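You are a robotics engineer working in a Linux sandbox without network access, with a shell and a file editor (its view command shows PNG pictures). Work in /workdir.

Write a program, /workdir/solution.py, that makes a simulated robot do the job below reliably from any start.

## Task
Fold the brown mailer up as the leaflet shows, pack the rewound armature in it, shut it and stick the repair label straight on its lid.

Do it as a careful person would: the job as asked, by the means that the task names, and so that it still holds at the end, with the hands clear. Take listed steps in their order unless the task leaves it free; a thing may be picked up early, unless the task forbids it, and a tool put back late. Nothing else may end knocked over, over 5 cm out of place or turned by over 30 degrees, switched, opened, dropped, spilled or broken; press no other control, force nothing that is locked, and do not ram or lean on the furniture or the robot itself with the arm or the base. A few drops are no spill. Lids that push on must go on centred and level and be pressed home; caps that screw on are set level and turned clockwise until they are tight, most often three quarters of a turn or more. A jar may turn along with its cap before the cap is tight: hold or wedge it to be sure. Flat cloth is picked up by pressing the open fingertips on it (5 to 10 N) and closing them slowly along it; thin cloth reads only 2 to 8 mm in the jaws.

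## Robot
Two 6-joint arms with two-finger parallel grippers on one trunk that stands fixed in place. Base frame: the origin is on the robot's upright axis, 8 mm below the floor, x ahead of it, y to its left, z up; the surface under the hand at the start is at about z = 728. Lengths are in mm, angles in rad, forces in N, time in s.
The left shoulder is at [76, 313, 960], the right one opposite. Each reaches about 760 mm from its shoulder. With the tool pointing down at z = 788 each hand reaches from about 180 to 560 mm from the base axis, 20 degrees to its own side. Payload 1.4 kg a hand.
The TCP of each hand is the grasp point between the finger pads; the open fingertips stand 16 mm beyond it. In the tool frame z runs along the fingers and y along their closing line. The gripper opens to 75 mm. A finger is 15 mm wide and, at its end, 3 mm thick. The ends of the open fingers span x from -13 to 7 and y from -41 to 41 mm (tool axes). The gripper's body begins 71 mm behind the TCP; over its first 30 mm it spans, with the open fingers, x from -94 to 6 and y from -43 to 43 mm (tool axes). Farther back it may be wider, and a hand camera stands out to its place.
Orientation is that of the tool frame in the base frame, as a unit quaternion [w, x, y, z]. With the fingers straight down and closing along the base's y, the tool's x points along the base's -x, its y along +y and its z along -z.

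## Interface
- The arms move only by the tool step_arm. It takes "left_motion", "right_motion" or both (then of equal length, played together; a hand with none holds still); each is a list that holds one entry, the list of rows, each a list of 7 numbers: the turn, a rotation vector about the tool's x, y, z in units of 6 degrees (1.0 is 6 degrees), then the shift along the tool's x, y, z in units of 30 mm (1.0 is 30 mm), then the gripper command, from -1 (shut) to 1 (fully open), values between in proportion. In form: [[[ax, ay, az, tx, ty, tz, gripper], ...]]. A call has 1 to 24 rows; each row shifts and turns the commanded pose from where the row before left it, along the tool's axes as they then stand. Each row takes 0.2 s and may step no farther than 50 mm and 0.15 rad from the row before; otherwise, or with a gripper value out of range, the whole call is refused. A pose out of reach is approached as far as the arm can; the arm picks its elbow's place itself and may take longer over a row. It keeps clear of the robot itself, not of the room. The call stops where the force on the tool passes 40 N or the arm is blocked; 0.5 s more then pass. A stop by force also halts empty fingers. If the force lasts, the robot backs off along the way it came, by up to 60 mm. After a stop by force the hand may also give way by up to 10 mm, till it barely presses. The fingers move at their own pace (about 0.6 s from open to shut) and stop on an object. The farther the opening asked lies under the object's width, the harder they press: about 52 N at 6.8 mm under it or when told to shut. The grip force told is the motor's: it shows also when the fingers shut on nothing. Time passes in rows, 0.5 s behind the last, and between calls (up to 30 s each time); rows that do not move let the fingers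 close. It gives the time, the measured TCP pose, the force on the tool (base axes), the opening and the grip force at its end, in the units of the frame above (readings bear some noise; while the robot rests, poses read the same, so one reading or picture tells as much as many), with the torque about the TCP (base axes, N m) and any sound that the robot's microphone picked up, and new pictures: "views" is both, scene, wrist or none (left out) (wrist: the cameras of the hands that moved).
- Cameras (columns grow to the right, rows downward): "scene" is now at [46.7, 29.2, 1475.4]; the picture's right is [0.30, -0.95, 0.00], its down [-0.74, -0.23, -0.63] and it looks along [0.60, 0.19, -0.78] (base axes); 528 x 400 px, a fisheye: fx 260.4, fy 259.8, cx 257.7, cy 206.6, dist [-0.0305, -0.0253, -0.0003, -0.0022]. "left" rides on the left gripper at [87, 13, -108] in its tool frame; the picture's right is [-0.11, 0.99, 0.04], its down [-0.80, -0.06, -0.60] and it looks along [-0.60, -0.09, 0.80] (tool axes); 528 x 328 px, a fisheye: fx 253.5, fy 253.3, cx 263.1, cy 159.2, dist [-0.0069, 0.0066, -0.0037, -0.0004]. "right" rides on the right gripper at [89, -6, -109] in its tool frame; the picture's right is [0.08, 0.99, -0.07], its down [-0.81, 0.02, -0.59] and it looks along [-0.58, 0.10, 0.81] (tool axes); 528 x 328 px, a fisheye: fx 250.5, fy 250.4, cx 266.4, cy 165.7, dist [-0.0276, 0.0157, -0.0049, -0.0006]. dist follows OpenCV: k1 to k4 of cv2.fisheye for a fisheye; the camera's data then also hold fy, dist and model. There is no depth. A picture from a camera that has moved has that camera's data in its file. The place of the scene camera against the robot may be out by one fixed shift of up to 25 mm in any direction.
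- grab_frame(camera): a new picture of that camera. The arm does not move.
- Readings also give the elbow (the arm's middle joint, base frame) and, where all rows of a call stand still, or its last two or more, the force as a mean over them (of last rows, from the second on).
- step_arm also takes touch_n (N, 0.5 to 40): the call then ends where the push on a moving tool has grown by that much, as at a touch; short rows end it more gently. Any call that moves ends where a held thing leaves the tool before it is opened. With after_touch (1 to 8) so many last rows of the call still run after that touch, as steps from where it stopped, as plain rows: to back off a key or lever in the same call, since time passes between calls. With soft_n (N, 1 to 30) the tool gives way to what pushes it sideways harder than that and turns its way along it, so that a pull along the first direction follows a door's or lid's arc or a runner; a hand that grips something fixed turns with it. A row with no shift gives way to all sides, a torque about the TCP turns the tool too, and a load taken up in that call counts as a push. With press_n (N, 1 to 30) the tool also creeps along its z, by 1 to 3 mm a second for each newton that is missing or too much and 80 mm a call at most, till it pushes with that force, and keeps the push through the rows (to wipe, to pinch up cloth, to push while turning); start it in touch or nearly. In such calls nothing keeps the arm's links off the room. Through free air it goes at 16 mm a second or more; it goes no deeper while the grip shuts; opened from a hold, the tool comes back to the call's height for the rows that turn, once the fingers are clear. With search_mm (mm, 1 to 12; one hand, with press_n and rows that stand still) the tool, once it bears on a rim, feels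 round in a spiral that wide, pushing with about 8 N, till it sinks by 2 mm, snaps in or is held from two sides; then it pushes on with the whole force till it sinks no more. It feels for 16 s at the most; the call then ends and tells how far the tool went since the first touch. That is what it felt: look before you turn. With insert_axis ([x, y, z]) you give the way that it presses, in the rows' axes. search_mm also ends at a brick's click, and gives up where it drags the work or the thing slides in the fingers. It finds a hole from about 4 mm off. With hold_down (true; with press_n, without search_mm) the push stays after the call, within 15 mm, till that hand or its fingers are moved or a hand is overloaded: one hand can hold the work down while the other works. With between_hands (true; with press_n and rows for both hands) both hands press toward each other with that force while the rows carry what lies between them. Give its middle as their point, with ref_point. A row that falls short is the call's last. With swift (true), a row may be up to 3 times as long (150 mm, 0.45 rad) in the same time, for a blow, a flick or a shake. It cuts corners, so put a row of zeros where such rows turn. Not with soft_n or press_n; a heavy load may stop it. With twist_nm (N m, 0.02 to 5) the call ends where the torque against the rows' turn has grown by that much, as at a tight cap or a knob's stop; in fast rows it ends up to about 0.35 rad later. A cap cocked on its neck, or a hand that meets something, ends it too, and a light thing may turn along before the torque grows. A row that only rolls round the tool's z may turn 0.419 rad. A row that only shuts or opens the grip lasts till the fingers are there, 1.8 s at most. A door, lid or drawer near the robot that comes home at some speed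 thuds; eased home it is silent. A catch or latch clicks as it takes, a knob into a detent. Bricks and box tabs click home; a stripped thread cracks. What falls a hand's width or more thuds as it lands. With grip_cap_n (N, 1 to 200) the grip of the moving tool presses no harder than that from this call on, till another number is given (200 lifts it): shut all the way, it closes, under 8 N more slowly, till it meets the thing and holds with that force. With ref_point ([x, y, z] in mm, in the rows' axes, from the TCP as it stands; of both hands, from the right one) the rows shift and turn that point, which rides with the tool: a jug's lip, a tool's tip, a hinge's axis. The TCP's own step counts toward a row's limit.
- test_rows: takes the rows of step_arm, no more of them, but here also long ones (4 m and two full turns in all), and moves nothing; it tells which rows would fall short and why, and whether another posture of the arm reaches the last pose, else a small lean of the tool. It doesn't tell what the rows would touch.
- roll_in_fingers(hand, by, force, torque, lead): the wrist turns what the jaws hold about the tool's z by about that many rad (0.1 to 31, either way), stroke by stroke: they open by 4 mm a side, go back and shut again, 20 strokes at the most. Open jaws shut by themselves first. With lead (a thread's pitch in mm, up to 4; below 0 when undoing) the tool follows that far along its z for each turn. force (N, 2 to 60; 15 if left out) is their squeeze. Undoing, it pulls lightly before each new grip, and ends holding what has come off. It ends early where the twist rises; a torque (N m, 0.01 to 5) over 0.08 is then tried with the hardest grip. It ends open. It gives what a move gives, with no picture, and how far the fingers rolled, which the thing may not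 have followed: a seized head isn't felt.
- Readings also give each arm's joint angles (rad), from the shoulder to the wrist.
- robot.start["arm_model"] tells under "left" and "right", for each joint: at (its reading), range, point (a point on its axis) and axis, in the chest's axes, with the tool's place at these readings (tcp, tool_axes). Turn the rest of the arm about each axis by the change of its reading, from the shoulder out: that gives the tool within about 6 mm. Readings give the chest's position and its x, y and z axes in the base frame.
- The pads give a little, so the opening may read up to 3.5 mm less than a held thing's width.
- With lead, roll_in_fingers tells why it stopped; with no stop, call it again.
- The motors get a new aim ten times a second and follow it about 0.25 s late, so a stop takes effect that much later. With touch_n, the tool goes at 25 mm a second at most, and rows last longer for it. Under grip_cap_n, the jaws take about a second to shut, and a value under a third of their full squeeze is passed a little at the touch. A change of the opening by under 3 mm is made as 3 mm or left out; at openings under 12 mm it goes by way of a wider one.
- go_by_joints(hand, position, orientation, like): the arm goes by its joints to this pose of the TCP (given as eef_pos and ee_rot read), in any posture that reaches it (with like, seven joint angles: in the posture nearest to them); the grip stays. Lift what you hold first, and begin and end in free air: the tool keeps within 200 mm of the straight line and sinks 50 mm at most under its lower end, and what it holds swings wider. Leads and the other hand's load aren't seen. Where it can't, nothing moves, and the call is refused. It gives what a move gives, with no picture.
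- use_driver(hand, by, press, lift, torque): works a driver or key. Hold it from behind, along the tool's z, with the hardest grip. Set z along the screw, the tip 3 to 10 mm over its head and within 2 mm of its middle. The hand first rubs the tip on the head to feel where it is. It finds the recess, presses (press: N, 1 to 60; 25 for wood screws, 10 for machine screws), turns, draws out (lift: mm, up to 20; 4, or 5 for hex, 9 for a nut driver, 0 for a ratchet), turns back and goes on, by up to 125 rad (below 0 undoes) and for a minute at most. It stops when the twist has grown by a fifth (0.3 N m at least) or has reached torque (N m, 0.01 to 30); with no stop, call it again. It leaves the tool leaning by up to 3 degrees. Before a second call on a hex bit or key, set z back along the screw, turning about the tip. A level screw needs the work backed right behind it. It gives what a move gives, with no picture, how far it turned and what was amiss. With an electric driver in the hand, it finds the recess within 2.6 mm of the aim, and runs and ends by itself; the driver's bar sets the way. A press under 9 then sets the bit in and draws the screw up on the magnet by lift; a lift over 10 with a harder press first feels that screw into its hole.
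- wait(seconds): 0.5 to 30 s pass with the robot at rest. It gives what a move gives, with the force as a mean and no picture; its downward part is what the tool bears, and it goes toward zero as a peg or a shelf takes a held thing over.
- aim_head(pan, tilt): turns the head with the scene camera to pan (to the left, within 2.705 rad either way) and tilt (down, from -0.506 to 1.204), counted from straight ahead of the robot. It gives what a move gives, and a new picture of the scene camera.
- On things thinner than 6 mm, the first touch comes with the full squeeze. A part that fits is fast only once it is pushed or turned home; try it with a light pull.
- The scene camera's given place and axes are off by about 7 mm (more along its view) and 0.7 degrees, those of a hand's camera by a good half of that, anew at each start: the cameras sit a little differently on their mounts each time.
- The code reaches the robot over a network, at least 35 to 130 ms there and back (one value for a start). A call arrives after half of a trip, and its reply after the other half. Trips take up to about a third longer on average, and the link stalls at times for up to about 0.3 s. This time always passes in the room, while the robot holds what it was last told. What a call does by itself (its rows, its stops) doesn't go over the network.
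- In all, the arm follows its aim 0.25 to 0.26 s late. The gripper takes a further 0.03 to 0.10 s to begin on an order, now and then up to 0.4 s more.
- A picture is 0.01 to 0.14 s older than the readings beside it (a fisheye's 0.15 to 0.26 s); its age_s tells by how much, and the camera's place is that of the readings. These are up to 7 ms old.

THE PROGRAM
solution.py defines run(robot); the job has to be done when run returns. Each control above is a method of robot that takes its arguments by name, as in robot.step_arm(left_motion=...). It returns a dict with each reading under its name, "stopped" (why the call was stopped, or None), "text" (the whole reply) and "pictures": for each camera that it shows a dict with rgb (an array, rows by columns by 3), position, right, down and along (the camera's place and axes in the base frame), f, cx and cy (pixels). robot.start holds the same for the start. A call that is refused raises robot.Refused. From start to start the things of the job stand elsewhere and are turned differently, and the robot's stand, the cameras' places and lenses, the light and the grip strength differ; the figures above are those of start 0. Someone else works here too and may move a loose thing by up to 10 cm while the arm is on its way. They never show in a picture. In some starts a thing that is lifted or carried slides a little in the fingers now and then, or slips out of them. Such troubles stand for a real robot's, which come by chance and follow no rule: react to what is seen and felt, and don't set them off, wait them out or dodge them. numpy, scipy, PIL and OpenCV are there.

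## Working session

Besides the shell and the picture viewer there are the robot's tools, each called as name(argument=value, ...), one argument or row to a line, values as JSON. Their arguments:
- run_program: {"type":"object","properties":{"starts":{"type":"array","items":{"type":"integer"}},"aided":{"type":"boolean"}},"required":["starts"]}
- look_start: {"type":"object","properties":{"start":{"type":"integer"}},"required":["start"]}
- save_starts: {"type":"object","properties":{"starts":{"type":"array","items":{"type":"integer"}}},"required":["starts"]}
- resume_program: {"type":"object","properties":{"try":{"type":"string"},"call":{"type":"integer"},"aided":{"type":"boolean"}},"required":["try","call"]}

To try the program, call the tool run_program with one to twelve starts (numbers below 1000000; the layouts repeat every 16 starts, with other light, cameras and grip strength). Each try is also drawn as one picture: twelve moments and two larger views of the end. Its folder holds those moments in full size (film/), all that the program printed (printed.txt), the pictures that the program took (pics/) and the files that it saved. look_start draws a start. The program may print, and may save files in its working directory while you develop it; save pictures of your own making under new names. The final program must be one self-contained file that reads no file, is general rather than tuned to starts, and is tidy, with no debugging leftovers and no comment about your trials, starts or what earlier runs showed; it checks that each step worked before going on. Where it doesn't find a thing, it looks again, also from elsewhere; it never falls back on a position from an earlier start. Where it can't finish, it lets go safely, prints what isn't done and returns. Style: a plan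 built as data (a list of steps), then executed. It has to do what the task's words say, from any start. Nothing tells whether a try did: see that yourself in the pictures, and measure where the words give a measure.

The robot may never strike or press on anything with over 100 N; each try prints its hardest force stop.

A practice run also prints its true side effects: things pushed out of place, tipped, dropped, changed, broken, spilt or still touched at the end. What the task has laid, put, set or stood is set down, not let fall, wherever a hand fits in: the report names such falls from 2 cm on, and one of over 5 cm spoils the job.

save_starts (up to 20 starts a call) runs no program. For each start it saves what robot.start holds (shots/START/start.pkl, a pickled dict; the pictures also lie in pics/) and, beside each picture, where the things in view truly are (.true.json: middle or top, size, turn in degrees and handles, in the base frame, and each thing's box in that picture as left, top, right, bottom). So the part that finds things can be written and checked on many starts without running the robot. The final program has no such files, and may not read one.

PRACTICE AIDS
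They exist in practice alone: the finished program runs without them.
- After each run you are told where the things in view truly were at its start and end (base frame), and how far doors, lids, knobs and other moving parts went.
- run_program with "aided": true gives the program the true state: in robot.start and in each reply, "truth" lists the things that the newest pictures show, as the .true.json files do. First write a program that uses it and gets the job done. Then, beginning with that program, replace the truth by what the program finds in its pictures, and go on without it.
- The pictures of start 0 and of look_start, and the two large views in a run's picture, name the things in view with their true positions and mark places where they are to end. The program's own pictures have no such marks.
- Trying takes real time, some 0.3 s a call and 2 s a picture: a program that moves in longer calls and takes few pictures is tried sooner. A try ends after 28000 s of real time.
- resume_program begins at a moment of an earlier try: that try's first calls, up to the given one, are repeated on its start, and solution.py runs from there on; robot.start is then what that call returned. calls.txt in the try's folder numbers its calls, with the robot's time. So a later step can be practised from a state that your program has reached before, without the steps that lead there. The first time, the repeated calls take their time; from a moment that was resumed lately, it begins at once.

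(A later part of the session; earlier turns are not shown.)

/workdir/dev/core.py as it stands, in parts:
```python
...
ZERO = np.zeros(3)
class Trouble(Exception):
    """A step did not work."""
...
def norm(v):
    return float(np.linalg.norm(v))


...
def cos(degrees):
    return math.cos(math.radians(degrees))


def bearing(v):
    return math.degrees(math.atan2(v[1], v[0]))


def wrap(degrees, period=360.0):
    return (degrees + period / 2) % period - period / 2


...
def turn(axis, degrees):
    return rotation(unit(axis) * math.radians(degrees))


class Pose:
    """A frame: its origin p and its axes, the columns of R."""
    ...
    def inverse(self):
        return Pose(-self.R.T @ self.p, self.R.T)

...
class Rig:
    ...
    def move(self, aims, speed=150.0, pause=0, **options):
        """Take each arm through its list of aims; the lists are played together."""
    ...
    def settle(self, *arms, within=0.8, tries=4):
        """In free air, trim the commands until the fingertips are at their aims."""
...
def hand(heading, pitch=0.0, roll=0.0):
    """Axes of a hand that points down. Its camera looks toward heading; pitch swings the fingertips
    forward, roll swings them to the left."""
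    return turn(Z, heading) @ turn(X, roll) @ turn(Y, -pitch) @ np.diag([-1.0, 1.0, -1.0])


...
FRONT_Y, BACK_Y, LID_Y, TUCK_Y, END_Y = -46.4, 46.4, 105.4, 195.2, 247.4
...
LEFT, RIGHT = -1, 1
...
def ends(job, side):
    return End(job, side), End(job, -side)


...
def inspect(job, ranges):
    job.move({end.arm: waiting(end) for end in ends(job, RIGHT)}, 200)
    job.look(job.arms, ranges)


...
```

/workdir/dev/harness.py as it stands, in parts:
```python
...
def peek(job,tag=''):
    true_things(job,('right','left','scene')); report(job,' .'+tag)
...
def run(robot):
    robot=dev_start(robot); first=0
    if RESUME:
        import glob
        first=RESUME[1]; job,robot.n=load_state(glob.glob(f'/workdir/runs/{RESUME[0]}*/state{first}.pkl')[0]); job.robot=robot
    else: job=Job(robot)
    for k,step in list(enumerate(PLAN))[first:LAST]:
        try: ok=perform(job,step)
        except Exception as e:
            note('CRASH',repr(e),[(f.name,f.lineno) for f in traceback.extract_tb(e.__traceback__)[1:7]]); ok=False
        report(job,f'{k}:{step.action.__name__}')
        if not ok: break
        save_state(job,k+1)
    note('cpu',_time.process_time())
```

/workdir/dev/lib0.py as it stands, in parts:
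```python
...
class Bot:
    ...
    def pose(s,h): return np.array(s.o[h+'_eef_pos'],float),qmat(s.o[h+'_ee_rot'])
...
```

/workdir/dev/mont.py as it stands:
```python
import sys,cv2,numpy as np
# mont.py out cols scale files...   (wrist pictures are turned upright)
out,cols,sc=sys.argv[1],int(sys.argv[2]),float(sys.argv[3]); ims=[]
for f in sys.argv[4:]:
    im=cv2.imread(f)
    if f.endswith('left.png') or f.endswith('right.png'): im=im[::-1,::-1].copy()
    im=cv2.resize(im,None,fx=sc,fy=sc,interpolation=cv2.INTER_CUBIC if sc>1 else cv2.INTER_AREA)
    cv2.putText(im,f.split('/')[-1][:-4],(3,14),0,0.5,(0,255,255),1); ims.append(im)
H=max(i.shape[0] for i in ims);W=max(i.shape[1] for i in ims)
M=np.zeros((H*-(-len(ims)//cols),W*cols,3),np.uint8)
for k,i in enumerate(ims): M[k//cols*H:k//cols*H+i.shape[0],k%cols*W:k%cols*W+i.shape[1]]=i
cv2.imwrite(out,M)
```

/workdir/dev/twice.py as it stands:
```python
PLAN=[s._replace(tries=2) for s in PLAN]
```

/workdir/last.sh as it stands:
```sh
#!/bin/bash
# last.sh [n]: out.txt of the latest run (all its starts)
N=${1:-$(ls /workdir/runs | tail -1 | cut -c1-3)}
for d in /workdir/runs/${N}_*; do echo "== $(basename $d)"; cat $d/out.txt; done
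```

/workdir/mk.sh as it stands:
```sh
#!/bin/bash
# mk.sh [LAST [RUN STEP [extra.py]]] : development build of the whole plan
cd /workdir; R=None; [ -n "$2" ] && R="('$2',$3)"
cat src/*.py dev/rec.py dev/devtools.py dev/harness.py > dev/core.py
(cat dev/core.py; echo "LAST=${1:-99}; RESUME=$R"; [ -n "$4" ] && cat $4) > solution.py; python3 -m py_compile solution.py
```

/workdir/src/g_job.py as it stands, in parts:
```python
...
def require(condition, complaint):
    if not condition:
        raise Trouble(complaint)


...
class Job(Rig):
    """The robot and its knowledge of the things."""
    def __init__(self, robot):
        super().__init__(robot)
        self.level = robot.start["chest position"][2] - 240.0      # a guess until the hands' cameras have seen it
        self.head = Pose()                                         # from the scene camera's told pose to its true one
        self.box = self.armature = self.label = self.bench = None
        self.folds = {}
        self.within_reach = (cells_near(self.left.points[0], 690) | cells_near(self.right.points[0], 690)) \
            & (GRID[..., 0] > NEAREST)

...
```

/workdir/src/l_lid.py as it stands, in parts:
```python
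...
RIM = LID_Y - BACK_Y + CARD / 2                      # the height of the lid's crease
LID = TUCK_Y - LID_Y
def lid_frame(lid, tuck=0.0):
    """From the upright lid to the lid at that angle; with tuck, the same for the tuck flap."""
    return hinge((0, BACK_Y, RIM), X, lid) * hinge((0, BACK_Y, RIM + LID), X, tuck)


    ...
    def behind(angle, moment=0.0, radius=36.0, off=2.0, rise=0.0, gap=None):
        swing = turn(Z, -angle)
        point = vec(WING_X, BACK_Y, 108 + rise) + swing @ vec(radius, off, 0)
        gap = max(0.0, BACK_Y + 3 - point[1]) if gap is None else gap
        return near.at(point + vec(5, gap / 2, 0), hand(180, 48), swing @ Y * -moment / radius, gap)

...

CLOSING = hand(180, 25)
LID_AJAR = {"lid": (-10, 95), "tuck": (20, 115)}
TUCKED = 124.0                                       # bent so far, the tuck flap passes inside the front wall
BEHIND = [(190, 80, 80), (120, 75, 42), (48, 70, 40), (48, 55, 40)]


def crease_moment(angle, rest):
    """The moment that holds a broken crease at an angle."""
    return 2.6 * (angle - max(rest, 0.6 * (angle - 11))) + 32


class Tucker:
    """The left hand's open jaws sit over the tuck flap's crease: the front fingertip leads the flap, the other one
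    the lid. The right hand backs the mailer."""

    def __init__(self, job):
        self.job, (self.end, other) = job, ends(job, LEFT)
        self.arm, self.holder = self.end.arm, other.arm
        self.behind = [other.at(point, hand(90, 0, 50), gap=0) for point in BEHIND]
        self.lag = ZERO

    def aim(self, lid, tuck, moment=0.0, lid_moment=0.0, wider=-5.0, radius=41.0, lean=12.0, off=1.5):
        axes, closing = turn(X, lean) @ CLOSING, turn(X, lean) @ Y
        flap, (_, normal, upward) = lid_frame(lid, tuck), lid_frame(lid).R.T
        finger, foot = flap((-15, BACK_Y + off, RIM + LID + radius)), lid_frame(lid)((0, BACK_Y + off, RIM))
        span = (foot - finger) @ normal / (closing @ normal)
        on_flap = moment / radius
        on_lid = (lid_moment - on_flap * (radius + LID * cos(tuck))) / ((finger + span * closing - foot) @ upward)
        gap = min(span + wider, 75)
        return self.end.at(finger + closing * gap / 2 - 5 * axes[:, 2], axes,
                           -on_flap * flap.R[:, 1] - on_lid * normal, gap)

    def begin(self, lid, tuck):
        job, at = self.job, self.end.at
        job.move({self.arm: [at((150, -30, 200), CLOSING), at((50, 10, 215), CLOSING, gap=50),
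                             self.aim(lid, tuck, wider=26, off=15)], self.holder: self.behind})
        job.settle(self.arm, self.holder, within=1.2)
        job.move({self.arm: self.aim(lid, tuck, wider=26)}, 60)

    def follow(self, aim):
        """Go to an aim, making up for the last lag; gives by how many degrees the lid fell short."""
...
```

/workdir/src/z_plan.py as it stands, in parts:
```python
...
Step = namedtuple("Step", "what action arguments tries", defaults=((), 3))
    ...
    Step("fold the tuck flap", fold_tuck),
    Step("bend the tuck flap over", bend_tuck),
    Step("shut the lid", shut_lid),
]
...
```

```bash
cd /workdir && cat > tmp/e.py <<'EOF'
import sys; sys.path.insert(0,'dev'); from ed import *
span('l_lid.py','CLOSING = hand(180, 25)',None,'''CLOSING = hand(180, 25)
LID_AJAR = {"lid": (-10, 95), "tuck": (20, 115)}
TUCKED = 124.0                                       # bent so far, the tuck flap passes inside the front wall
LID_CREASE = (0, 8, 17, 25, 33, 41, 50, 68), (30, 140, 260, 320, 300, 260, 240, 260)    # angles; moments when first bent


class Tucker:
    """The left hand's open jaws sit over the tuck flap's crease: the front fingertip leads the flap, the other one
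    the lid. The right hand backs the mailer."""

    def __init__(self, job):
        self.job, (self.end, other) = job, ends(job, LEFT)
        self.arm, self.holder = self.end.arm, other.arm
        self.behind = [other.at(point, hand(90, 0, 50), gap=0)
                       for point in ((190, 80, 80), (120, 75, 42), (48, 70, 40), (48, 55, 40))]
        self.ajar, self.rest = job.folds["lid"] * (job.lid_bent > 20), job.folds["tuck"]
        self.lag = ZERO

    def aim(self, lid, tuck, moment=0.0, lid_moment=0.0, wider=-4.0, down=0.0, off=1.5):
        """The aim at these angles and moments of the two creases; down is the share of the lid's way that is done."""
        radius, lean = 41 - 3 * down, turn(X, np.clip(lid + tuck - 102, -12, 13) + 21 * down)
        flap, (_, normal, upward), closing = lid_frame(lid, tuck), lid_frame(lid).R.T, lean @ Y
        finger, foot = flap((-15, BACK_Y + off, RIM + LID + radius)), lid_frame(lid)((0, BACK_Y + off, RIM))
        span = (foot - finger) @ normal / (closing @ normal)
        on_flap = moment / radius
        on_lid = (lid_moment - on_flap * (radius + LID * cos(tuck))) / ((finger + span * closing - foot) @ upward)
        gap = min(span + wider, 75)
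        return self.end.at(finger + closing * gap / 2 - 5 * lean @ CLOSING[:, 2], lean @ CLOSING,
                           -on_flap * flap.R[:, 1] - on_lid * normal, gap)

    def flap_moment(self, tuck):
        return 32 + 2.6 * (tuck - max(self.rest, 0.6 * (tuck - 11)))

    def lid_moment(self, lid):
        bent = max(lid, self.job.lid_bent)
        return np.interp(lid, (self.ajar, bent), (30, np.interp(bent, *LID_CREASE)))

    def follow(self, aim):
        """Go to an aim, making up for the last lag; gives how far round and how far outward the hand is off it."""
        job, backward = self.job, self.job.box.R @ Y
        job.move({self.arm: aim._replace(pose=Pose(self.lag) * aim.pose),
                  self.holder: self.behind[-1]._replace(force=-max(0, aim.force @ backward) * backward)}, 70)
        self.lag = np.clip(self.lag + 0.8 * (aim.pose.p - self.arm.pose.p), -15, 15)
        wanted, reached = (job.box.inverse()(pose.p)[1:] - (BACK_Y, RIM) for pose in (aim.pose, self.arm.pose))
        peek(job, f"{wrap(bearing(reached) - bearing(wanted)):.0f},{norm(reached) - norm(wanted):.0f}")  # DEV
        return wrap(bearing(reached) - bearing(wanted)), norm(reached) - norm(wanted)

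    def bend_flap(self):
        job, at, ajar, rest = self.job, self.end.at, self.ajar, self.rest
        job.move({self.arm: [at((150, -30, 200), CLOSING), at((50, 10, 215), CLOSING, gap=50),
                             self.aim(ajar, rest, wider=26, off=15)], self.holder: self.behind})
        job.settle(self.arm, self.holder, within=1.2)
        job.move({self.arm: self.aim(ajar, rest, wider=26)}, 60)
        for lid, tuck, wider in ((ajar + 5, max(65, rest + 5), 15), (ajar + 3.5, max(84, rest + 14), 9),
                                 (ajar + 2, max(100, rest + 22), 2), (ajar + 1, 114, -3), (ajar, TUCKED, -4)):
            self.follow(self.aim(lid, tuck, 1.15 * self.flap_moment(tuck), 0.75 * self.lid_moment(lid), wider))

    def carry_down(self):
        """Tells whether the flap has gone in."""
        lid, extra = self.ajar, 0.0
        for _ in range(14):
            goal = min(lid + 9, 68)
            ahead, outward = self.follow(self.aim(goal, TUCKED, 0.85 * self.flap_moment(TUCKED),
                                                  self.lid_moment(goal) + extra,
                                                  down=(goal - self.ajar) / (68 - self.ajar)))
            self.job.lid_bent = max(self.job.lid_bent, goal + ahead)
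            if goal + ahead > 62:
                return outward < 8
            lid, extra = goal + np.clip(ahead + 3, -9, 0), max(0.0, extra - 3 * ahead)
        return False

    def press_lid(self):
        job, at = self.job, self.end.at
        job.move({self.arm: [at(lid_frame(lid)((-10, BACK_Y + 4, RIM + LID - 32)) - 28 * Y, CLOSING, -down * Z, 56)
                             for lid, down in ((72, 4), (80, 5), (90, 9))], self.holder: self.behind[-1]}, 60)
        job.robot.wait(seconds=10)
        peek(job, "pressed")  # DEV
        job.lid_bent = 90

    def leave(self, aims):
        self.job.move({self.arm: aims}, 100)
        self.job.move({self.arm: self.end.at((150, -30, 190), CLOSING), self.holder: self.behind[2::-1]})


def shut_lid(job):
    """Lead the tuck flap in behind the front wall, and press the lid down."""
    inspect(job, LID_AJAR)
    tucker = Tucker(job)
    tucker.bend_flap()
    if not tucker.carry_down():
        tucker.leave([tucker.aim(30, 110, wider=8), tucker.aim(25, 85, wider=20), tucker.aim(22, 70, wider=26, off=35)])
        raise Trouble("the tuck flap did not go in")
    tucker.press_lid()
    tucker.leave([tucker.end.at((-10, -40, z), CLOSING) for z in (66, 150)])
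    job.folds.update(lid=90, tuck=90)
    inspect(job, LID_AJAR)
    require(job.folds["lid"] > 85, "the lid did not stay shut")


''')
sub('z_plan.py','''    Step("bend the tuck flap over", bend_tuck),
''','')
sub('g_job.py','''        self.folds = {}
''','''        self.folds = {}
        self.lid_bent = 0.0                                        # how far the lid's crease has been bent yet
''')
sub('dev/harness.py',"job.robot=robot\n    else","job.robot=robot; job.__dict__={**Job(robot).__dict__,**job.__dict__} if 'arm_model' in robot.start else {'lid_bent':0,**job.__dict__}\n    else")
EOF
python3 tmp/e.py && ./mk.sh 99 090_start16 16 dev/twice.py
```

```text
(no output)
```

resume_program(
  try="090_start16",
  call=402,
  aided=true,
)

```text
start 16: the program ran to its end; ended at 682 s after 69 calls; force stops 0; side effects: none; picture: runs/098_start16/film.png
truly, at the start (base frame, mm): brown mailer middle [391.0, 82.0, 729.0], turned 83.0 degrees; rewound armature middle [510.0, 301.0, 746.0], turned -170.0 degrees; brown mailer inside top [387.0, 83.0, 731.0], turned 83.0 degrees; repair label middle [393.0, -305.0, 803.0], turned -73.0 degrees; brown mailer left back ear middle [302.0, -22.0, 729.0], turned to 0.0 degrees (shut 90.0, open 0.0); brown mailer left lid wing middle [228.0, -6.0, 729.0], turned to 0.0 degrees (shut 90.0, open 0.0); brown mailer left wall top middle [370.0, -77.0, 729.0], turned to -0.0 degrees (shut 90.0, open 0.0); brown mailer left inner wall middle [366.0, -109.0, 729.0], turned to -0.0 degrees (shut 90.0, open 0.0); brown mailer left outer wall middle [374.0, -44.0, 729.0], turned to -0.0 degrees (shut 90.0, open 0.0); brown mailer back wall middle [315.0, 92.0, 729.0], turned to -0.0 degrees (shut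 90.0, open 0.0); brown mailer lid middle [241.0, 102.0, 729.0], turned to -0.0 degrees (shut 90.0, open 0.0); brown mailer left front ear middle [450.0, -41.0, 729.0], turned to -0.0 degrees (shut 90.0, open 0.0); brown mailer tuck flap middle [171.0, 111.0, 729.0], turned to -0.0 degrees (shut 90.0, open 0.0); label feeder middle [441.0, -290.0, 765.0], turned -73.0 degrees; brown mailer front wall middle [466.0, 73.0, 729.0], turned to -0.0 degrees (shut 90.0, open 0.0); brown mailer right lid wing middle [256.0, 209.0, 729.0], turned to 0.0 degrees (shut 90.0, open 0.0)
truly, at the end (base frame, mm): repair label middle [393.0, -305.0, 803.0], turned -73.0 degrees; brown mailer left wall top middle [399.0, 219.0, 788.0], turned to 94.3 degrees (shut 90.0, open 0.0); brown mailer right wall top middle [415.0, 29.0, 788.0], turned to 94.6 degrees (shut 90.0, open 0.0); brown mailer right outer wall middle [415.0, 26.0, 759.0], turned to 89.6 degrees (shut 90.0, open 0.0); brown mailer left outer wall middle [398.0, 222.0, 759.0], turned to 89.6 degrees (shut 90.0, open 0.0); brown mailer left lid wing middle [401.0, 211.0, 765.0], turned to 89.0 degrees (shut 90.0, open 0.0); brown mailer right inner wall middle [414.0, 33.0, 759.0], turned to 84.6 degrees (shut 90.0, open 0.0); brown mailer left inner wall middle [399.0, 215.0, 759.0], turned to 85.0 degrees (shut 90.0, open 0.0); brown mailer lid middle [407.0, 124.0, 786.0], turned to 91.5 degrees (shut 90.0, open 0.0); label feeder middle [441.0, -290.0, 765.0], turned -73.0 degrees; brown mailer front wall middle [360.0, 120.0, 759.0], turned to 89.1 degrees (shut 90.0, open 0.0); leaflet middle [776.0, 12.0, 860.0], turned -107.0 degrees
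truly, parts that move: brown mailer left back ear turns from 90 (shut) to 0 (open) degrees: 0 at the start, 0 to 89.4 on the way, 89.4 at the end; brown mailer left lid wing turns from 90 (shut) to 0 (open) degrees: 0 at the start, 0 to 89 on the way, 89 at the end; brown mailer left wall top turns from 90 (shut) to 0 (open) degrees: -0 at the start, -0 to 94.3 on the way, 94.3 at the end; brown mailer left inner wall turns from 90 (shut) to 0 (open) degrees: -0 at the start, -0 to 85 on the way, 85 at the end; brown mailer left outer wall turns from 90 (shut) to 0 (open) degrees: -0 at the start, -0 to 89.6 on the way, 89.6 at the end; brown mailer back wall turns from 90 (shut) to 0 (open) degrees: -0 at the start, -0 to 91.3 on the way, 91.3 at the end; brown mailer lid turns from 90 (shut) to 0 (open) degrees: -0 at the start, -0 to 91.5 on the way, 91.5 at the end; brown mailer left front ear turns from 90 (shut) to 0 (open) degrees: -0 at the start, -0 to 89.4 on the way, 89.4 at the end
```

```bash
cd /workdir && ./last.sh; cat exp/e31.py exp/e32.py dev/labreach.py
```

```text
== 098_start16
 look err -2,1,1 B=90 F=90 Li=85(90) Lw=89 Lo=90 Lt=94(90) Ri=85(90) Rw=92(100) Ro=90 Rt=95(90) tuck=44(40) |  .-1,-2 err -2,-0,0 Lbe=89 lid=7 tuck=61 |  .-1,1 err -2,-0,0 tuck=74 |  .1,0 err -2,-0,0 tuck=95 |  .0,-0 err -2,-0,0 Rfe=89 tuck=114 |  .1,-1 err -2,-0,0 tuck=127 |  .3,-1 err -2,-0,0 lid=12 |  .-1,1 err -2,-0,0 lid=17 |  .-0,1 err -2,-0,0 lid=27 |  .-0,-0 err -2,-0,0 Lfe=89 lid=36 |  .-2,-1 err -2,-0,0 lid=44 tuck=130 |  .-1,-2 err -2,-0,0 lid=55 |  .3,2 err -2,-1,0 lid=69 tuck=123 |  .pressed err -2,-0,0 lid=92 tuck=88 |  look tuck=88(115) | #471 16:shut_lid (407, 124, -85) | 
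cpu 8.3 | def lab(rig,tag='',cams=('scene',)):
    T=truth(rig,cams,tag,True)[2]; t=T.get('repair label')
    if t: note(' label',rig.box.inverse()(t['centre']),t['yaw']-rig.box.yaw,t['tilt'],np.array(t['foot_top_z'])-rig.box.p[2],rig.right.push(),rig.right.gap)
    return t
def run(robot):
    rig=resume(robot,'y6'); L,R=rig.arms
    rig.robot.aim_head(pan=-0.2,tilt=1.1); upd(rig,'',('scene',))
    rig.move({L:Aim(Pose((330,310,890),hand(-10)),gap=0),R:[AT(rig,(70,-65,110),hand(110),gap=0),AT(rig,(70,-65,20),hand(110))]})
    rig.move({R:[AT(rig,(70,-50,20),hand(110)),AT(rig,(85,3,20),hand(110)),AT(rig,(90,-10,20),hand(110)),AT(rig,(90,-10,130),hand(110))]},70); upd(rig,'turned',('scene',))
    F=flat_pose(413,-435,798.3,36); y=-24; inc=50
    def G(F,inc,up=0,gap=0,r=8,dz=0,dx=0,spin=0):
        d=vec(-cos(inc),0,sin(inc)); return Aim(F*Pose(vec(-11+dx,y,dz)+r*d,hand(-90,0,90-inc)@turn(Z,spin)),F.R@(up*Z),gap)
    def A(th,gap,off=0,dz=0):
        d=vec(-cos(inc),0,sin(inc)); n=vec(sin(inc),0,cos(inc))
        return Aim(F*Pose(vec(-11-22*cos(th),y,22*sin(th)+dz)-14*d+(gap/2-off)*n,hand(-90,0,90-inc)),ZERO,gap)
    at=lambda:(F.inverse()*R.pose).p
    rig.move({R:[A(0,60,5,70),A(0,60,5,35)]}); rig.settle(R); rig.move({R:A(0,60,5)},60); rig.settle(R)
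    rig.move({R:[A(0,55),A(15,42),A(30,28),A(50,0)]},40,grip_cap_n=200,pause=2); z0=at()[2]
    rig.move({R:[G(F,inc,5),G(F,inc,5,spin=-8,dz=3)]},30); note(at())
    rig.move({R:G(F,inc,dz=90)},70); lab(rig,'up'); mark(rig,'w3')
    if DRY: rig.box=flat_pose(415,15,722.6,-68)
    T=rig.box*flat_pose(20,1.5,61,90); inc=35
    lay=lambda b,dz=0,**k:G(T,inc,dx=44-44*cos(b),dz=44*sin(b)+dz,**k)
    rig.move({R:[lay(40,70),lay(40,15)]}); rig.settle(R); lab(rig,'above')
    P=lambda x,y,z=0,f=0:Aim(T*Pose((x,y,z),hand(-60,15)),vec(0,0,-f),0)
    rig.move({L:P(30,60,70)}); lab(rig,'look',('left',))
    rig.move({R:[lay(b) for b in (40,30,20,10,2)]},40); lab(rig,'laid',('left','scene'))
    rig.move({L:[P(8,0,20)]}); rig.move({L:[P(8,0),P(8,0,0,6)]},40,pause=2); note(where(rig,L)); lab(rig,'tack',('left','scene')); mark(rig,'w4')
    rig.move({R:[lay(2,gap=12),lay(2,gap=12,r=40)]},40); lab(rig,'out',('left','scene'))
    rig.move({R:[lay(2,60,gap=12,r=60),Aim(Pose((330,-310,890),hand(10)),gap=60)]})
    rig.move({L:P(8,0,12)})
    for x,y_ in ((0,-23),(-22,-23),(-22,0),(-22,23),(0,23),(22,23),(22,0),(22,-23)):
        rig.move({L:[P(x,y_,12),P(x,y_),P(x,y_,0,6),P(x,y_,0,6),P(x,y_,0,6),P(x,y_,12)]},70)
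    rig.move({L:P(30,60,70)}); lab(rig,'done',('left','scene'))
def lab(rig,tag='',cams=('scene',)):
    T=truth(rig,cams,tag,True)[2]; t=T.get('repair label')
    if t: note(' label',rig.box.inverse()(t['centre']),t['yaw']-rig.box.yaw,t['tilt'],np.array(t['foot_top_z'])-rig.box.p[2],rig.right.push(),rig.right.gap)
    return t
def run(robot):
    rig=resume(robot,'w3'); L,R=rig.arms
    F=flat_pose(413,-435,798.3,36); y=-24; inc=50
    def G(F,inc,up=0,gap=0,r=8,dz=0,dx=0,spin=0):
        d=vec(-cos(inc),0,sin(inc)); return Aim(F*Pose(vec(-11+dx,y,dz)+r*d,hand(-90,0,90-inc)@turn(Z,spin)),F.R@(up*Z),gap)
    def A(th,gap,off=0,dz=0):
        d=vec(-cos(inc),0,sin(inc)); n=vec(sin(inc),0,cos(inc))
        return Aim(F*Pose(vec(-11-22*cos(th),y,22*sin(th)+dz)-14*d+(gap/2-off)*n,hand(-90,0,90-inc)),ZERO,gap)
    at=lambda:(F.inverse()*R.pose).p
    upd(rig)
    if DRY: rig.box=flat_pose(438,15,722.6,-81)
    H=hand(40,15)
    rig.move({L:[AT(rig,(-75,65,110),H,gap=0),AT(rig,(-75,65,20),H)]})
    rig.move({L:[AT(rig,(-75,50,20),H),AT(rig,(-85,-5,20),H),AT(rig,(-88,8,20),H),AT(rig,(-88,8,130),H)]},70); upd(rig,'turned')
    if DRY: rig.box=flat_pose(415,15,722.6,-68)
    T=rig.box*flat_pose(20,1.5,61,90); inc=35
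    lay=lambda b,dz=0,**k:G(T,inc,dx=44-44*cos(b),dz=44*sin(b)+dz,**k)
    rig.move({R:[lay(40,70),lay(40,15)]}); rig.settle(R); lab(rig,'above')
    P=lambda x,y,z=0,f=0:Aim(T*Pose((x,y,z),hand(-60,15)),vec(0,0,-f),0)
    rig.move({L:P(30,60,70)}); lab(rig,'look',('left',))
    rig.move({R:[lay(b) for b in (40,30,20,10,2)]},40); lab(rig,'laid',('left','scene'))
    rig.move({L:[P(8,0,20)]}); rig.move({L:[P(8,0),P(8,0,0,6)]},40,pause=2); note(where(rig,L)); lab(rig,'tack',('left','scene')); mark(rig,'w4')
    rig.move({R:[lay(2,gap=12),lay(2,gap=12,r=40)]},40); lab(rig,'out',('left','scene'))
    rig.move({R:[lay(2,60,gap=12,r=60),Aim(Pose((330,-310,890),hand(10)),gap=60)]})
    rig.move({L:P(8,0,12)})
    for x,y_ in ((0,-23),(-22,-23),(-22,0),(-22,23),(0,23),(22,23),(22,0),(22,-23)):
        rig.move({L:[P(x,y_,12),P(x,y_),P(x,y_,0,6),P(x,y_,0,6),P(x,y_,0,6),P(x,y_,12)]},70)
    rig.move({L:P(30,60,70)}); lab(rig,'done',('left','scene'))
import sys; sys.path.insert(0,'/workdir/dev')
from core import *
import geo
HAND=np.array([(x,y,z) for x,ys,z in ((6,43,-87),(-94,43,-87),(6,43,-117),(-94,43,-117),(105,25,-110),(105,25,-145),(60,25,-145)) for y in(-ys,ys)],float)
def grip(s,inc,psi,c,r=8,dz=0):
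    tile=hinge((-11,0,0),Y,inc)
    return Pose((0,0,dz))*tile*Pose((-11-r,s*24,0),turn(Z,-psi)@hand(-90,0,90)@turn(Z,0 if c>0 else 180))
def margin(a,pose,F,table,half):
    best=None
    for q6 in (-1.5,1.5):
        q,ok=a.solve(pose,vec(0,.5,1.5,1,1.57,q6))
        if ok: break
    if not ok: return -99
    P=pose(HAND); pts=a.chain(q)[0]
    d=lambda p:np.hypot(np.maximum(p[:,0]-160,0),np.maximum(p[:,2]-893,0)).min()
    base=np.hypot(P[:,0]-60,P[:,1]+300).min()-60
    Q=F.inverse()(P); over=np.maximum.reduce([Q[:,2],half[0]-Q[:,0],Q[:,0]-half[1],abs(Q[:,1])-half[2]]).min()
    return min(d(P)-10,d(pts[3:])-45,base,over-8,P[:,2].min()-table-10,2*np.degrees(np.minimum(q-a.low,a.high-q)).min())
for k in range(16):
    d,T=geo.load(k); a=Arm('right',d); 
    x,y,h=[(393,-305,17),(325,-393,-12),(546,-177,4),(336,-315,-4),(428,-301,-19),(468,-492,34),(635,-89,-18),(413,-435,36),(262,-366,-16),(492,-316,28),(414,-255,-32),(581,-209,37),(509,-291,-17),(467,-336,15),(488,-410,-8),(502,-206,26)][k]
    F=flat_pose(x,y,797,h); out=[]
    for c in (1,-1):
        for psi in (-25,0,25,45):
            ok=[f"{inc}" for inc in (35,50,60,70,80) if min(margin(a,F*grip(1 if psi>=0 else -1,inc,psi,c,r,dz),F,722,(-9,112,62)) for r,dz in((8,0),(8,70)))>8]
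            out.append(f"{c:+d}/{psi}:"+(ok[0]+'-'+ok[-1] if ok else '--'))
    print(k,' '.join(out))
for h in (-8,0,8):
    F=flat_pose(390,-10,784,h); out=[]
    for c in (1,-1):
        for psi in (-25,0,25,45):
            ok=[f"{inc}" for inc in (25,35,50,60,70,80) if min(margin(a,F*grip(1 if psi>=0 else -1,inc,psi,c,r,dz),F,722,(-50,50,120)) for r,dz in((8,0),(8,70)))>8]
            out.append(f"{c:+d}/{psi}:"+(ok[0]+'-'+ok[-1] if ok else '--'))
    print('box',h,' '.join(out))
```

```bash
cd /workdir && cat src/d_vision.py src/f_things.py src/k_pack.py
```

```text
# ---------------------------------------------------------------- pictures

class View:
    """A picture, and the pose (right, down, along) of the camera that took it."""

    def __init__(self, picture):
        self.rgb = np.ascontiguousarray(picture["rgb"])
        self.smooth = cv2.GaussianBlur(self.rgb.astype(np.float32), (0, 0), 0.6)
        self.focus, self.middle = vec(picture["f"], picture["fy"]), vec(picture["cx"], picture["cy"])
        self.lens = np.r_[np.asarray(picture["dist"])[::-1], 1.0]
        u, _, v = np.linalg.svd(np.c_[picture["right"], picture["down"], picture["along"]])
        self.pose = self.told = Pose(picture["position"], u @ v)
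        self.fingers = []

    def project(self, points, pose=None):
        pose = pose or self.pose
        local = (np.asarray(points, float) - pose.p) @ pose.R
        across = np.hypot(local[..., 0], local[..., 1]) + 1e-9
        angle = np.arctan2(across, local[..., 2])
        radius = angle * np.polyval(self.lens, np.minimum(angle, 1.3) ** 2)
        return self.middle + self.focus * local[..., :2] * (radius / across)[..., None]

    def rays(self, pixels):
        flat = (np.asarray(pixels, float) - self.middle) / self.focus
        angle = radius = np.linalg.norm(flat, axis=-1, keepdims=True) + 1e-9
        for _ in range(12):
            angle = radius / np.polyval(self.lens, np.minimum(angle, 1.3) ** 2)
        return np.concatenate([flat * np.sin(angle) / radius, np.cos(angle)], axis=-1) @ self.pose.R.T

    def on_level(self, pixels, z):
        rays = self.rays(pixels)
        return self.pose.p + rays * (z - self.pose.p[2]) / rays[..., 2:]

    def sample(self, pixels, image=None):
        pixels = np.asarray(pixels, np.float32)
        return cv2.remap(self.smooth if image is None else image, pixels[..., 0], pixels[..., 1], cv2.INTER_LINEAR)

    @cached_property
    def tints(self):
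        """For each pixel how much warmer (red over blue) and redder (red over green) it is than the robot's grey,
        which shows at the foot of every picture, and how much lighter than the green bench."""
        red, green, blue = np.moveaxis(np.log(self.smooth + 4), 2, 0)
        grey = np.s_[-30:, red.shape[1] // 2 - 50:red.shape[1] // 2 + 50]
        warm, red = (tint - np.median(tint[grey]) for tint in (red - blue, red - green))
        return warm, red, green - np.median(green[red <= max(-0.15, np.percentile(red, 2))])


# Evidence of a stuff in a view: 1 where it shows, -1 where it does not.

def all_of(*tests):
    return np.float32(np.clip(np.minimum.reduce(tests), -1, 1))


def card(view):
    """About 0 on the dark hands, which may hide the card."""
    warm, red, light = view.tints
    brown = all_of((warm - 0.22) / 0.08, (red + 0.06) / 0.08)
    return np.where((red > -0.13) & (light < -0.45) & (brown < 0), 0.1 * brown, brown)


def not_bench(view):
    return all_of((view.tints[1] + 0.12) / 0.08)


def copper(view):
    warm, red, _ = view.tints
    return all_of((warm - 0.35) / 0.25, (red - 0.1) / 0.2)


def paper(view):
    warm, red, light = view.tints
    return all_of((light + 0.05) / 0.2, (red + 0.12) / 0.06, (0.27 - warm) / 0.08)


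def dark_grey(view):
    _, red, light = view.tints
    return all_of((-0.3 - light) / 0.15, (red + 0.2) / 0.08)


def peak_of(scores):
    """For each row the place of its highest score, between the columns, and whether that is a true peak."""
    best = scores.argmax(axis=1)
    rows, k = np.arange(len(best)), np.clip(best, 1, scores.shape[1] - 2)
    before, at, after = scores[rows, k - 1], scores[rows, k], scores[rows, k + 1]
    return k + np.clip((before - after) / (2 * (before - 2 * at + after) - 1e-9), -0.5, 0.5), k == best


def across_edges(view, pose, points, normals, along):
    """The pixels of edge points and the unit directions in the picture that lead outward across the edge."""
    pixels = view.project(points, pose)
    tangents = view.project(points + along, pose) - pixels
    across = np.c_[-tangents[:, 1], tangents[:, 0]] / (np.linalg.norm(tangents, axis=1, keepdims=True) + 1e-9)
    outward = ((view.project(points + normals, pose) - pixels) * across).sum(axis=1)
    return pixels, across * np.sign(outward)[:, None]


# A camera's pose in the mailer's frame, the weights of a twist away from it, and the share of the outline found.
Sighting = namedtuple("Sighting", "pose weights found")


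def sight_blank(view, box, doubt=(0.1, 0.1, 0.1, 30, 30, 30)):
    """Fit the camera's pose to the outline of the flat blank, which is expected at box."""
    pose = guess = box.inverse() * view.pose
    _, red, light = view.tints
    layers = np.dstack([card(view), not_bench(view), np.float32(np.expm1(red + 0.05) * np.exp(light))])
    for reach in (20, 12, 7, 4, 3):
        # An edge that faces the camera shows down to the bench; any other ends at the card's top.
        facing = ((pose.p - BLANK_POINTS) * BLANK_NORMALS).sum(axis=1) > 0
        points = BLANK_POINTS + np.where(facing, -CARD / 2, CARD / 2)[:, None] * Z
        pixels, across = across_edges(view, pose, points, BLANK_NORMALS, np.cross(BLANK_NORMALS, Z))
        steps = np.arange(-reach - 3, reach + 3.01, 0.5)
        profiles = view.sample(pixels[:, None] + steps[None, :, None] * across[:, None], layers)
        brown, other, tint = np.moveaxis(profiles, 2, 0)
        card_to_bench = (brown[:, :-12] > 0.2) & (other[:, 12:] < -0.2)
        scores = np.where(card_to_bench, tint[:, 4:-8] - tint[:, 8:-4], 0)
        place, good = peak_of(scores)
        good &= scores.max(axis=1) > 0.06
        edges = (pixels + (steps[6] + 0.5 * place)[:, None] * across)[good]

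        def misses(twist):
            moved = pose.nudged(twist)
            return np.r_[((view.project(points[good], moved) - edges) * across[good]).sum(axis=1),
                         guess.twist_to(moved) / doubt]

        fit = least_squares(misses, np.zeros(6), loss="cauchy", f_scale=max(0.5, reach / 5),
                            x_scale=(0.01, 0.01, 0.01, 2, 2, 2))
        pose = pose.nudged(fit.x)
    spread = 0.3 * np.linalg.pinv(fit.jac.T @ fit.jac) + np.diag(vec(0.0015, 0.0015, 0.0015, 0.4, 0.4, 0.4) ** 2)
    return Sighting(pose, np.linalg.cholesky(np.linalg.inv(spread)).T, np.sum(abs(fit.fun[:-6]) < 1) / len(points))


# One look at the blank by a hand's camera: the joint readings, the camera's told place on the hand, what it saw.
Shot = namedtuple("Shot", "arm q mount sighting")


def mounted(tip, mount, error):
    return tip * mount.nudged(error)


def fit_errors(arms, shots, box):
    """The blank's pose and the arms' errors that explain the shots, and the misfit that is left."""
    spreads = np.concatenate(list(ERROR_TERMS.values()))
    cuts = np.cumsum([len(spread) for spread in ERROR_TERMS.values()])[:-1]
    postures = [shot.arm.posture(shot.q) for shot in shots]

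    def unpack(x):
        errors = {arm: dict(zip(ERROR_TERMS, np.split(part * spreads, cuts)))
                  for arm, part in zip(arms, np.split(x[4:], len(arms)))}
        return flat_pose(*(np.r_[box.p, box.yaw] + x[:4] * (20, 20, 10, 3))), errors

    def misses(x):
        place, errors = unpack(x)
        out = [x]
        for (arm, q, mount, sighting), posture in zip(shots, postures):
            camera = mounted(arm.true_pose(q, errors[arm], posture), mount, errors[arm]["camera"])
            out.append(sighting.weights @ sighting.pose.twist_to(place.inverse() * camera))
        return np.concatenate(out)

    fit = least_squares(misses, np.zeros(4 + len(arms) * len(spreads)), loss="soft_l1", f_scale=2.0, max_nfev=12)
    fit_errors.last = fit, unpack  # DEV
    return *unpack(fit.x), float(np.sqrt(np.mean(fit.fun[len(fit.x):] ** 2)))


# ---------------------------------------------------------------- finding the things

CELL = 4.0
GRID = np.dstack(np.meshgrid(np.arange(0, 900, CELL), np.arange(-760, 760, CELL), indexing="ij"))
FEEDER_HEIGHT = 75.0
CORE = 18.0                                          # the armature's greatest radius


def oblong(x0, x1, half_width):
    return [(x0, -half_width), (x1, -half_width), (x1, half_width), (x0, half_width)]


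LABEL = oblong(-33, 33, 35)                          # x leads from the label's foot to its head
FEEDER = oblong(-9, 109, 60)                         # in the label's frame

# How a thing looks from above: its height, and patches of (stuff, weight, outlines, outlines left out).
BLANK_LOOK = CARD, [(card, 1.0, [panel.outline for panel in PANELS.values()], [])]
ARMATURE_LOOK = CORE, [(not_bench, 0.1, [oblong(-40, 38, 13), oblong(38, 58, 7)], []),
                       (not_bench, -0.4, [oblong(-95, 95, 36)],
                        [oblong(-50, 45, 23), oblong(45, 66, 17), oblong(-80, 80, 11)]),
                       (dark_grey, 0.2, [oblong(-24, 20, 10), oblong(43, 56, 5)], []),
                       (copper, -0.1, [oblong(-18, 14, 10)], []),
                       (copper, 0.2, [oblong(-40, -31, 9), oblong(27, 36, 9)], [])]
LABEL_LOOK = FEEDER_HEIGHT, [(paper, 0.4, [oblong(-28, 28, 30)], []),
                             (dark_grey, 0.4, [oblong(-5, 105, 56)], [oblong(-40, 40, 42)]),
                             (not_bench, -0.2, [oblong(0, 130, 100)], [oblong(-40, 115, 80)])]


def top_view(view, image, z):
    return view.sample(view.project(np.dstack([GRID, np.full(GRID.shape[:2], z)])), image)


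def paint(shape, outlines, origin):
    """A mask of the outlines on a grid of cells whose first one lies at origin."""
    mask = np.zeros(shape, np.uint8)
    for outline in outlines:
        cv2.fillPoly(mask, [np.int32(16 * (np.array(outline)[:, :2] - origin)[:, ::-1] / CELL)], 1, shift=4)
    return mask


def cells_near(point, radius):
    return np.linalg.norm(GRID - point[:2], axis=2) < radius


def spot(view, look, level, region, yaws=range(-180, 180, 5)):
    """The pose within a region of cells at which a thing best fits the view, and how well, from -1 to 1."""
    height, patches = look
    half = int(max(norm(corner) for patch in patches for outline in patch[2] for corner in outline) / CELL) + 1
    maps = {stuff: np.pad(top_view(view, stuff(view), level + height), half) for stuff, *_ in patches}
    found = []
    for yaw in yaws:
        scores = np.where(region, 0.0, -2.0)
        for stuff, weight, *outlines in patches:
            inside, left_out = (paint([2 * half + 1] * 2, [outline @ turn(Z, -yaw)[:2, :2] for outline in part],
                                      -half * CELL) for part in outlines)
            mask = np.float32(inside > left_out)
            scores = scores + cv2.matchTemplate(maps[stuff], mask, cv2.TM_CCORR) * weight / mask.sum()
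        cell = np.unravel_index(scores.argmax(), scores.shape)
        found.append((flat_pose(*GRID[cell], level, yaw), scores[cell]))
    return max(found, key=lambda item: item[1])


class Bench:
    """Where the bench is, and how far each place on it is from the things that are not to be touched."""

    def __init__(self, view, box, armature, label):
        green = ndimage.binary_opening(top_view(view, not_bench(view), box.p[2]) < -0.3, iterations=2)
        loose = self.cover([box(corners[::2]) for corners in CORNERS] + [laid(armature, oblong(-80, 80, 25))])
        free = ndimage.binary_closing(green | ndimage.binary_dilation(loose, iterations=5), iterations=4)
        parts = ndimage.label(free)[0]
        top = self.cover([cv2.convexHull(np.float32(GRID[green & (parts == np.median(parts[loose]))]))[:, 0]])
        self.support = CELL * ndimage.distance_transform_edt(top)
        standing = ndimage.binary_opening(top & ~free, iterations=5) | self.cover([laid(label, FEEDER)])
        self.clearance = CELL * ndimage.distance_transform_edt(~standing)

    @staticmethod
    def cover(outlines):
        return paint(GRID.shape[:2], outlines, GRID[0, 0]) > 0

    @staticmethod
    def least(field, points):
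        cells = (np.atleast_2d(points)[:, :2] - GRID[0, 0]) / CELL
        return ndimage.map_coordinates(field, cells.T, order=1, mode="nearest").min()


def laid(pose, outline):
    return pose([(x, y, 0) for x, y in outline])


# ---------------------------------------------------------------- the armature

ARMATURE_PARTS = [np.array([(x, radius * cos(angle), CORE + radius * sin(angle)) for x in ends
                            for angle in range(0, 360, 30)])
                  for *ends, radius in [(-77, 77, 4), (-57, 66, 6.5), (-41, 37, 14), (-30, 25, 17.5), (37, 61, 11)]]


def fit_armature(views, guess):
    """The pose of the lying armature that explains the views best; it may lie either way round."""
    close_ups = [CloseUp(view, guess(CORE * Z), not_bench) for view in views]

    def score(x):
        pose = flat_pose(x[0], x[1], guess.p[2], x[2])
        return sum(view.weight * view.outline_score([pose(part) for part in ARMATURE_PARTS]) for view in close_ups)

    starts = [vec(*guess.p[:2], guess.yaw + flip) for flip in (0, 180)]
    x, y, yaw = max((climb(score, start, start - 10, start + 10, vec(2, 2, 2)) for start in starts), key=score)
    return flat_pose(x, y, guess.p[2], yaw)


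def armature_grip(arm, armature):
    """The pose of the fingertips around the core of the lying armature."""
    core, axis = armature(CORE * Z), armature.R[:, 0]
    lean = reaching(arm, core, hand(bearing(core - arm.points[0]) - 10 * arm.side))
    closing = unit(np.cross(lean[:, 2], axis * np.sign(axis @ lean[:, 0])))
    return Pose(core, np.c_[np.cross(closing, lean[:, 2]), closing, lean[:, 2]]) * Pose(9 * Z)


def find_armature(job):
    """Find the armature from above, and again from close by; gives the arm that then hovers near it."""
    for _ in range(4):
        pose, score = spot(job.view(), ARMATURE_LOOK, job.level, job.within_reach & cells_near(job.armature.p, 250))
        if score > 0.55:
            job.armature = pose
        arm = job.left if job.armature.p[1] > 0 else job.right
        job.travel({arm: Aim(armature_grip(arm, job.armature) * Pose((-45, 0, -130)), gap=75)})
        view = job.view(arm)
        pose, score = spot(view, ARMATURE_LOOK, job.level, cells_near(job.armature.p, 160))
        note("armature", pose.p, pose.yaw, float(score))  # DEV
        if score > 0.55:
            expected, job.armature = job.armature, fit_armature([view], pose)
            if norm(job.armature.p - expected.p) < 25:
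                return arm
        else:
            job.park(arm)
    raise Trouble("the armature was not found")


def pick_armature(job):
    arm = find_armature(job)
    grip = armature_grip(arm, job.armature)
    job.move({arm: [Aim(grip * Pose(-70 * Z), gap=64), Aim(grip * Pose(-35 * Z))]})
    job.settle(arm, within=1.5)
    job.move({arm: Aim(grip)}, 80)
    job.grip(arm, 200)
    require(holds_armature(arm), "the armature was missed")
    return arm, grip


def holds_armature(arm):
    return 24 < arm.gap < 44


def set_armature_aside(job, place):
    arm, grip = pick_armature(job)
    held = grip.inverse()(job.armature(CORE * Z))
    axis = grip.R.T @ job.armature.R[:, 0]

    def carrying(point, yaw):
        """The hand keeps its slant along the armature, and leans only about the armature's axis."""
        turned = turn(Z, yaw - job.armature.yaw) @ grip.R
        wanted = reaching(arm, point, hand(0))[:, 2]
        axes = max((turn(turned @ axis, roll) @ turned for roll in range(-60, 61, 3)), key=lambda R: R[:, 2] @ wanted)
        return Pose(point + CORE * Z, axes) * Pose(-held)

    end = max((carrying(place.p, place.yaw + flip) for flip in (0, 180)),
              key=lambda pose: -pose.R[:, 0] @ (place.p - arm.points[0]))
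    way = [grip.toward(end, share) for share in np.linspace(0, 1, 5)]
    job.move({arm: [Aim(Pose(20 * Z) * pose, 4 * Z) for pose in way]}, 100)
    require(holds_armature(arm), "the armature slipped out")
    job.move({arm: [Aim(Pose(3 * Z) * end, 4 * Z), Aim(end)]}, 50)
    job.move({arm: [Aim(end, gap=60), Aim(end * Pose(-70 * Z))]}, 80)
    job.armature = place
    job.park(arm)


def pack(job):
    inspect(job, {"lid": (-15, 15)})
    job.park(*job.arms)
    arm, grip = pick_armature(job)
    at, width = End(job, 1).at, arm.gap
    axis = grip.R.T @ job.armature.R[:, 0]
    axes = hand(0 if arm is job.left else 180, math.degrees(math.atan(-axis[2] / axis[0])), 10 * arm.side)

    def holding(x, y, z, weight=4.0, gap=None):
        return at(vec(x, y, z) + 9 * axes[:, 2], axes, weight * Z, gap)

    job.move({arm: [Aim(Pose(20 * Z) * grip, 4 * Z), holding(-215 * arm.side, -25, 40)]}, 100)
    require(holds_armature(arm), "the armature slipped out")
    job.move({arm: [holding(-200 * arm.side, -25, 100), holding(0, -22, 100), holding(0, -3, 88)]}, 100)
    job.settle(arm, within=1.2)
    job.move({arm: [holding(0, 0, 24), holding(0, 0, 20, 0)]}, 60)
    job.move({arm: holding(0, 0, 21, 0, width + 8)}, 60)
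    job.move({arm: [holding(0, -5, 60, 0), holding(0, -25, 110, 0), holding(-190 * arm.side, -40, 150, 0)]})
    peek(job); t = job.robot.truth["rewound armature"]; note(job.box.inverse()(t["centre"]), t["yaw"] - job.box.yaw, t["tilt"])  # DEV
```

```bash
cd /workdir
cat > tmp/t.py <<'EOF'
import sys; sys.path.insert(0,'dev'); from geo import *
for r in ('074','075'):
  L=log(r)
  for i,(nm,kw,o,tag) in enumerate(L):
    if nm=='grab_frame':
        c=kw['camera']; cv2.imwrite(f'tmp/{tag}_{c}.png',o['pictures'][c]['rgb'][...,::-1]); print(r,tag,c,end='; ')
EOF
python3 tmp/t.py; python3 dev/mont.py tmp/a.png 2 1 tmp/look_left.png tmp/laid_left.png tmp/done_left.png tmp/laid_scene.png
```

```text
074  scene; 074 turned scene; 074 up scene; 074 above scene; 074 look left; 074 laid left; 074 laid scene; 074 tack left; 074 tack scene; 074 out left; 074 out scene; 074 done left; 074 done scene; 075  right; 075  left; 075  scene; 075 turned right; 075 turned left; 075 turned scene; 075 above scene; 075 look left; 075 laid left; 075 laid scene; 075 tack left; 075 tack scene; 075 out left; 075 out scene; 075 done left; 075 done scene; 
```

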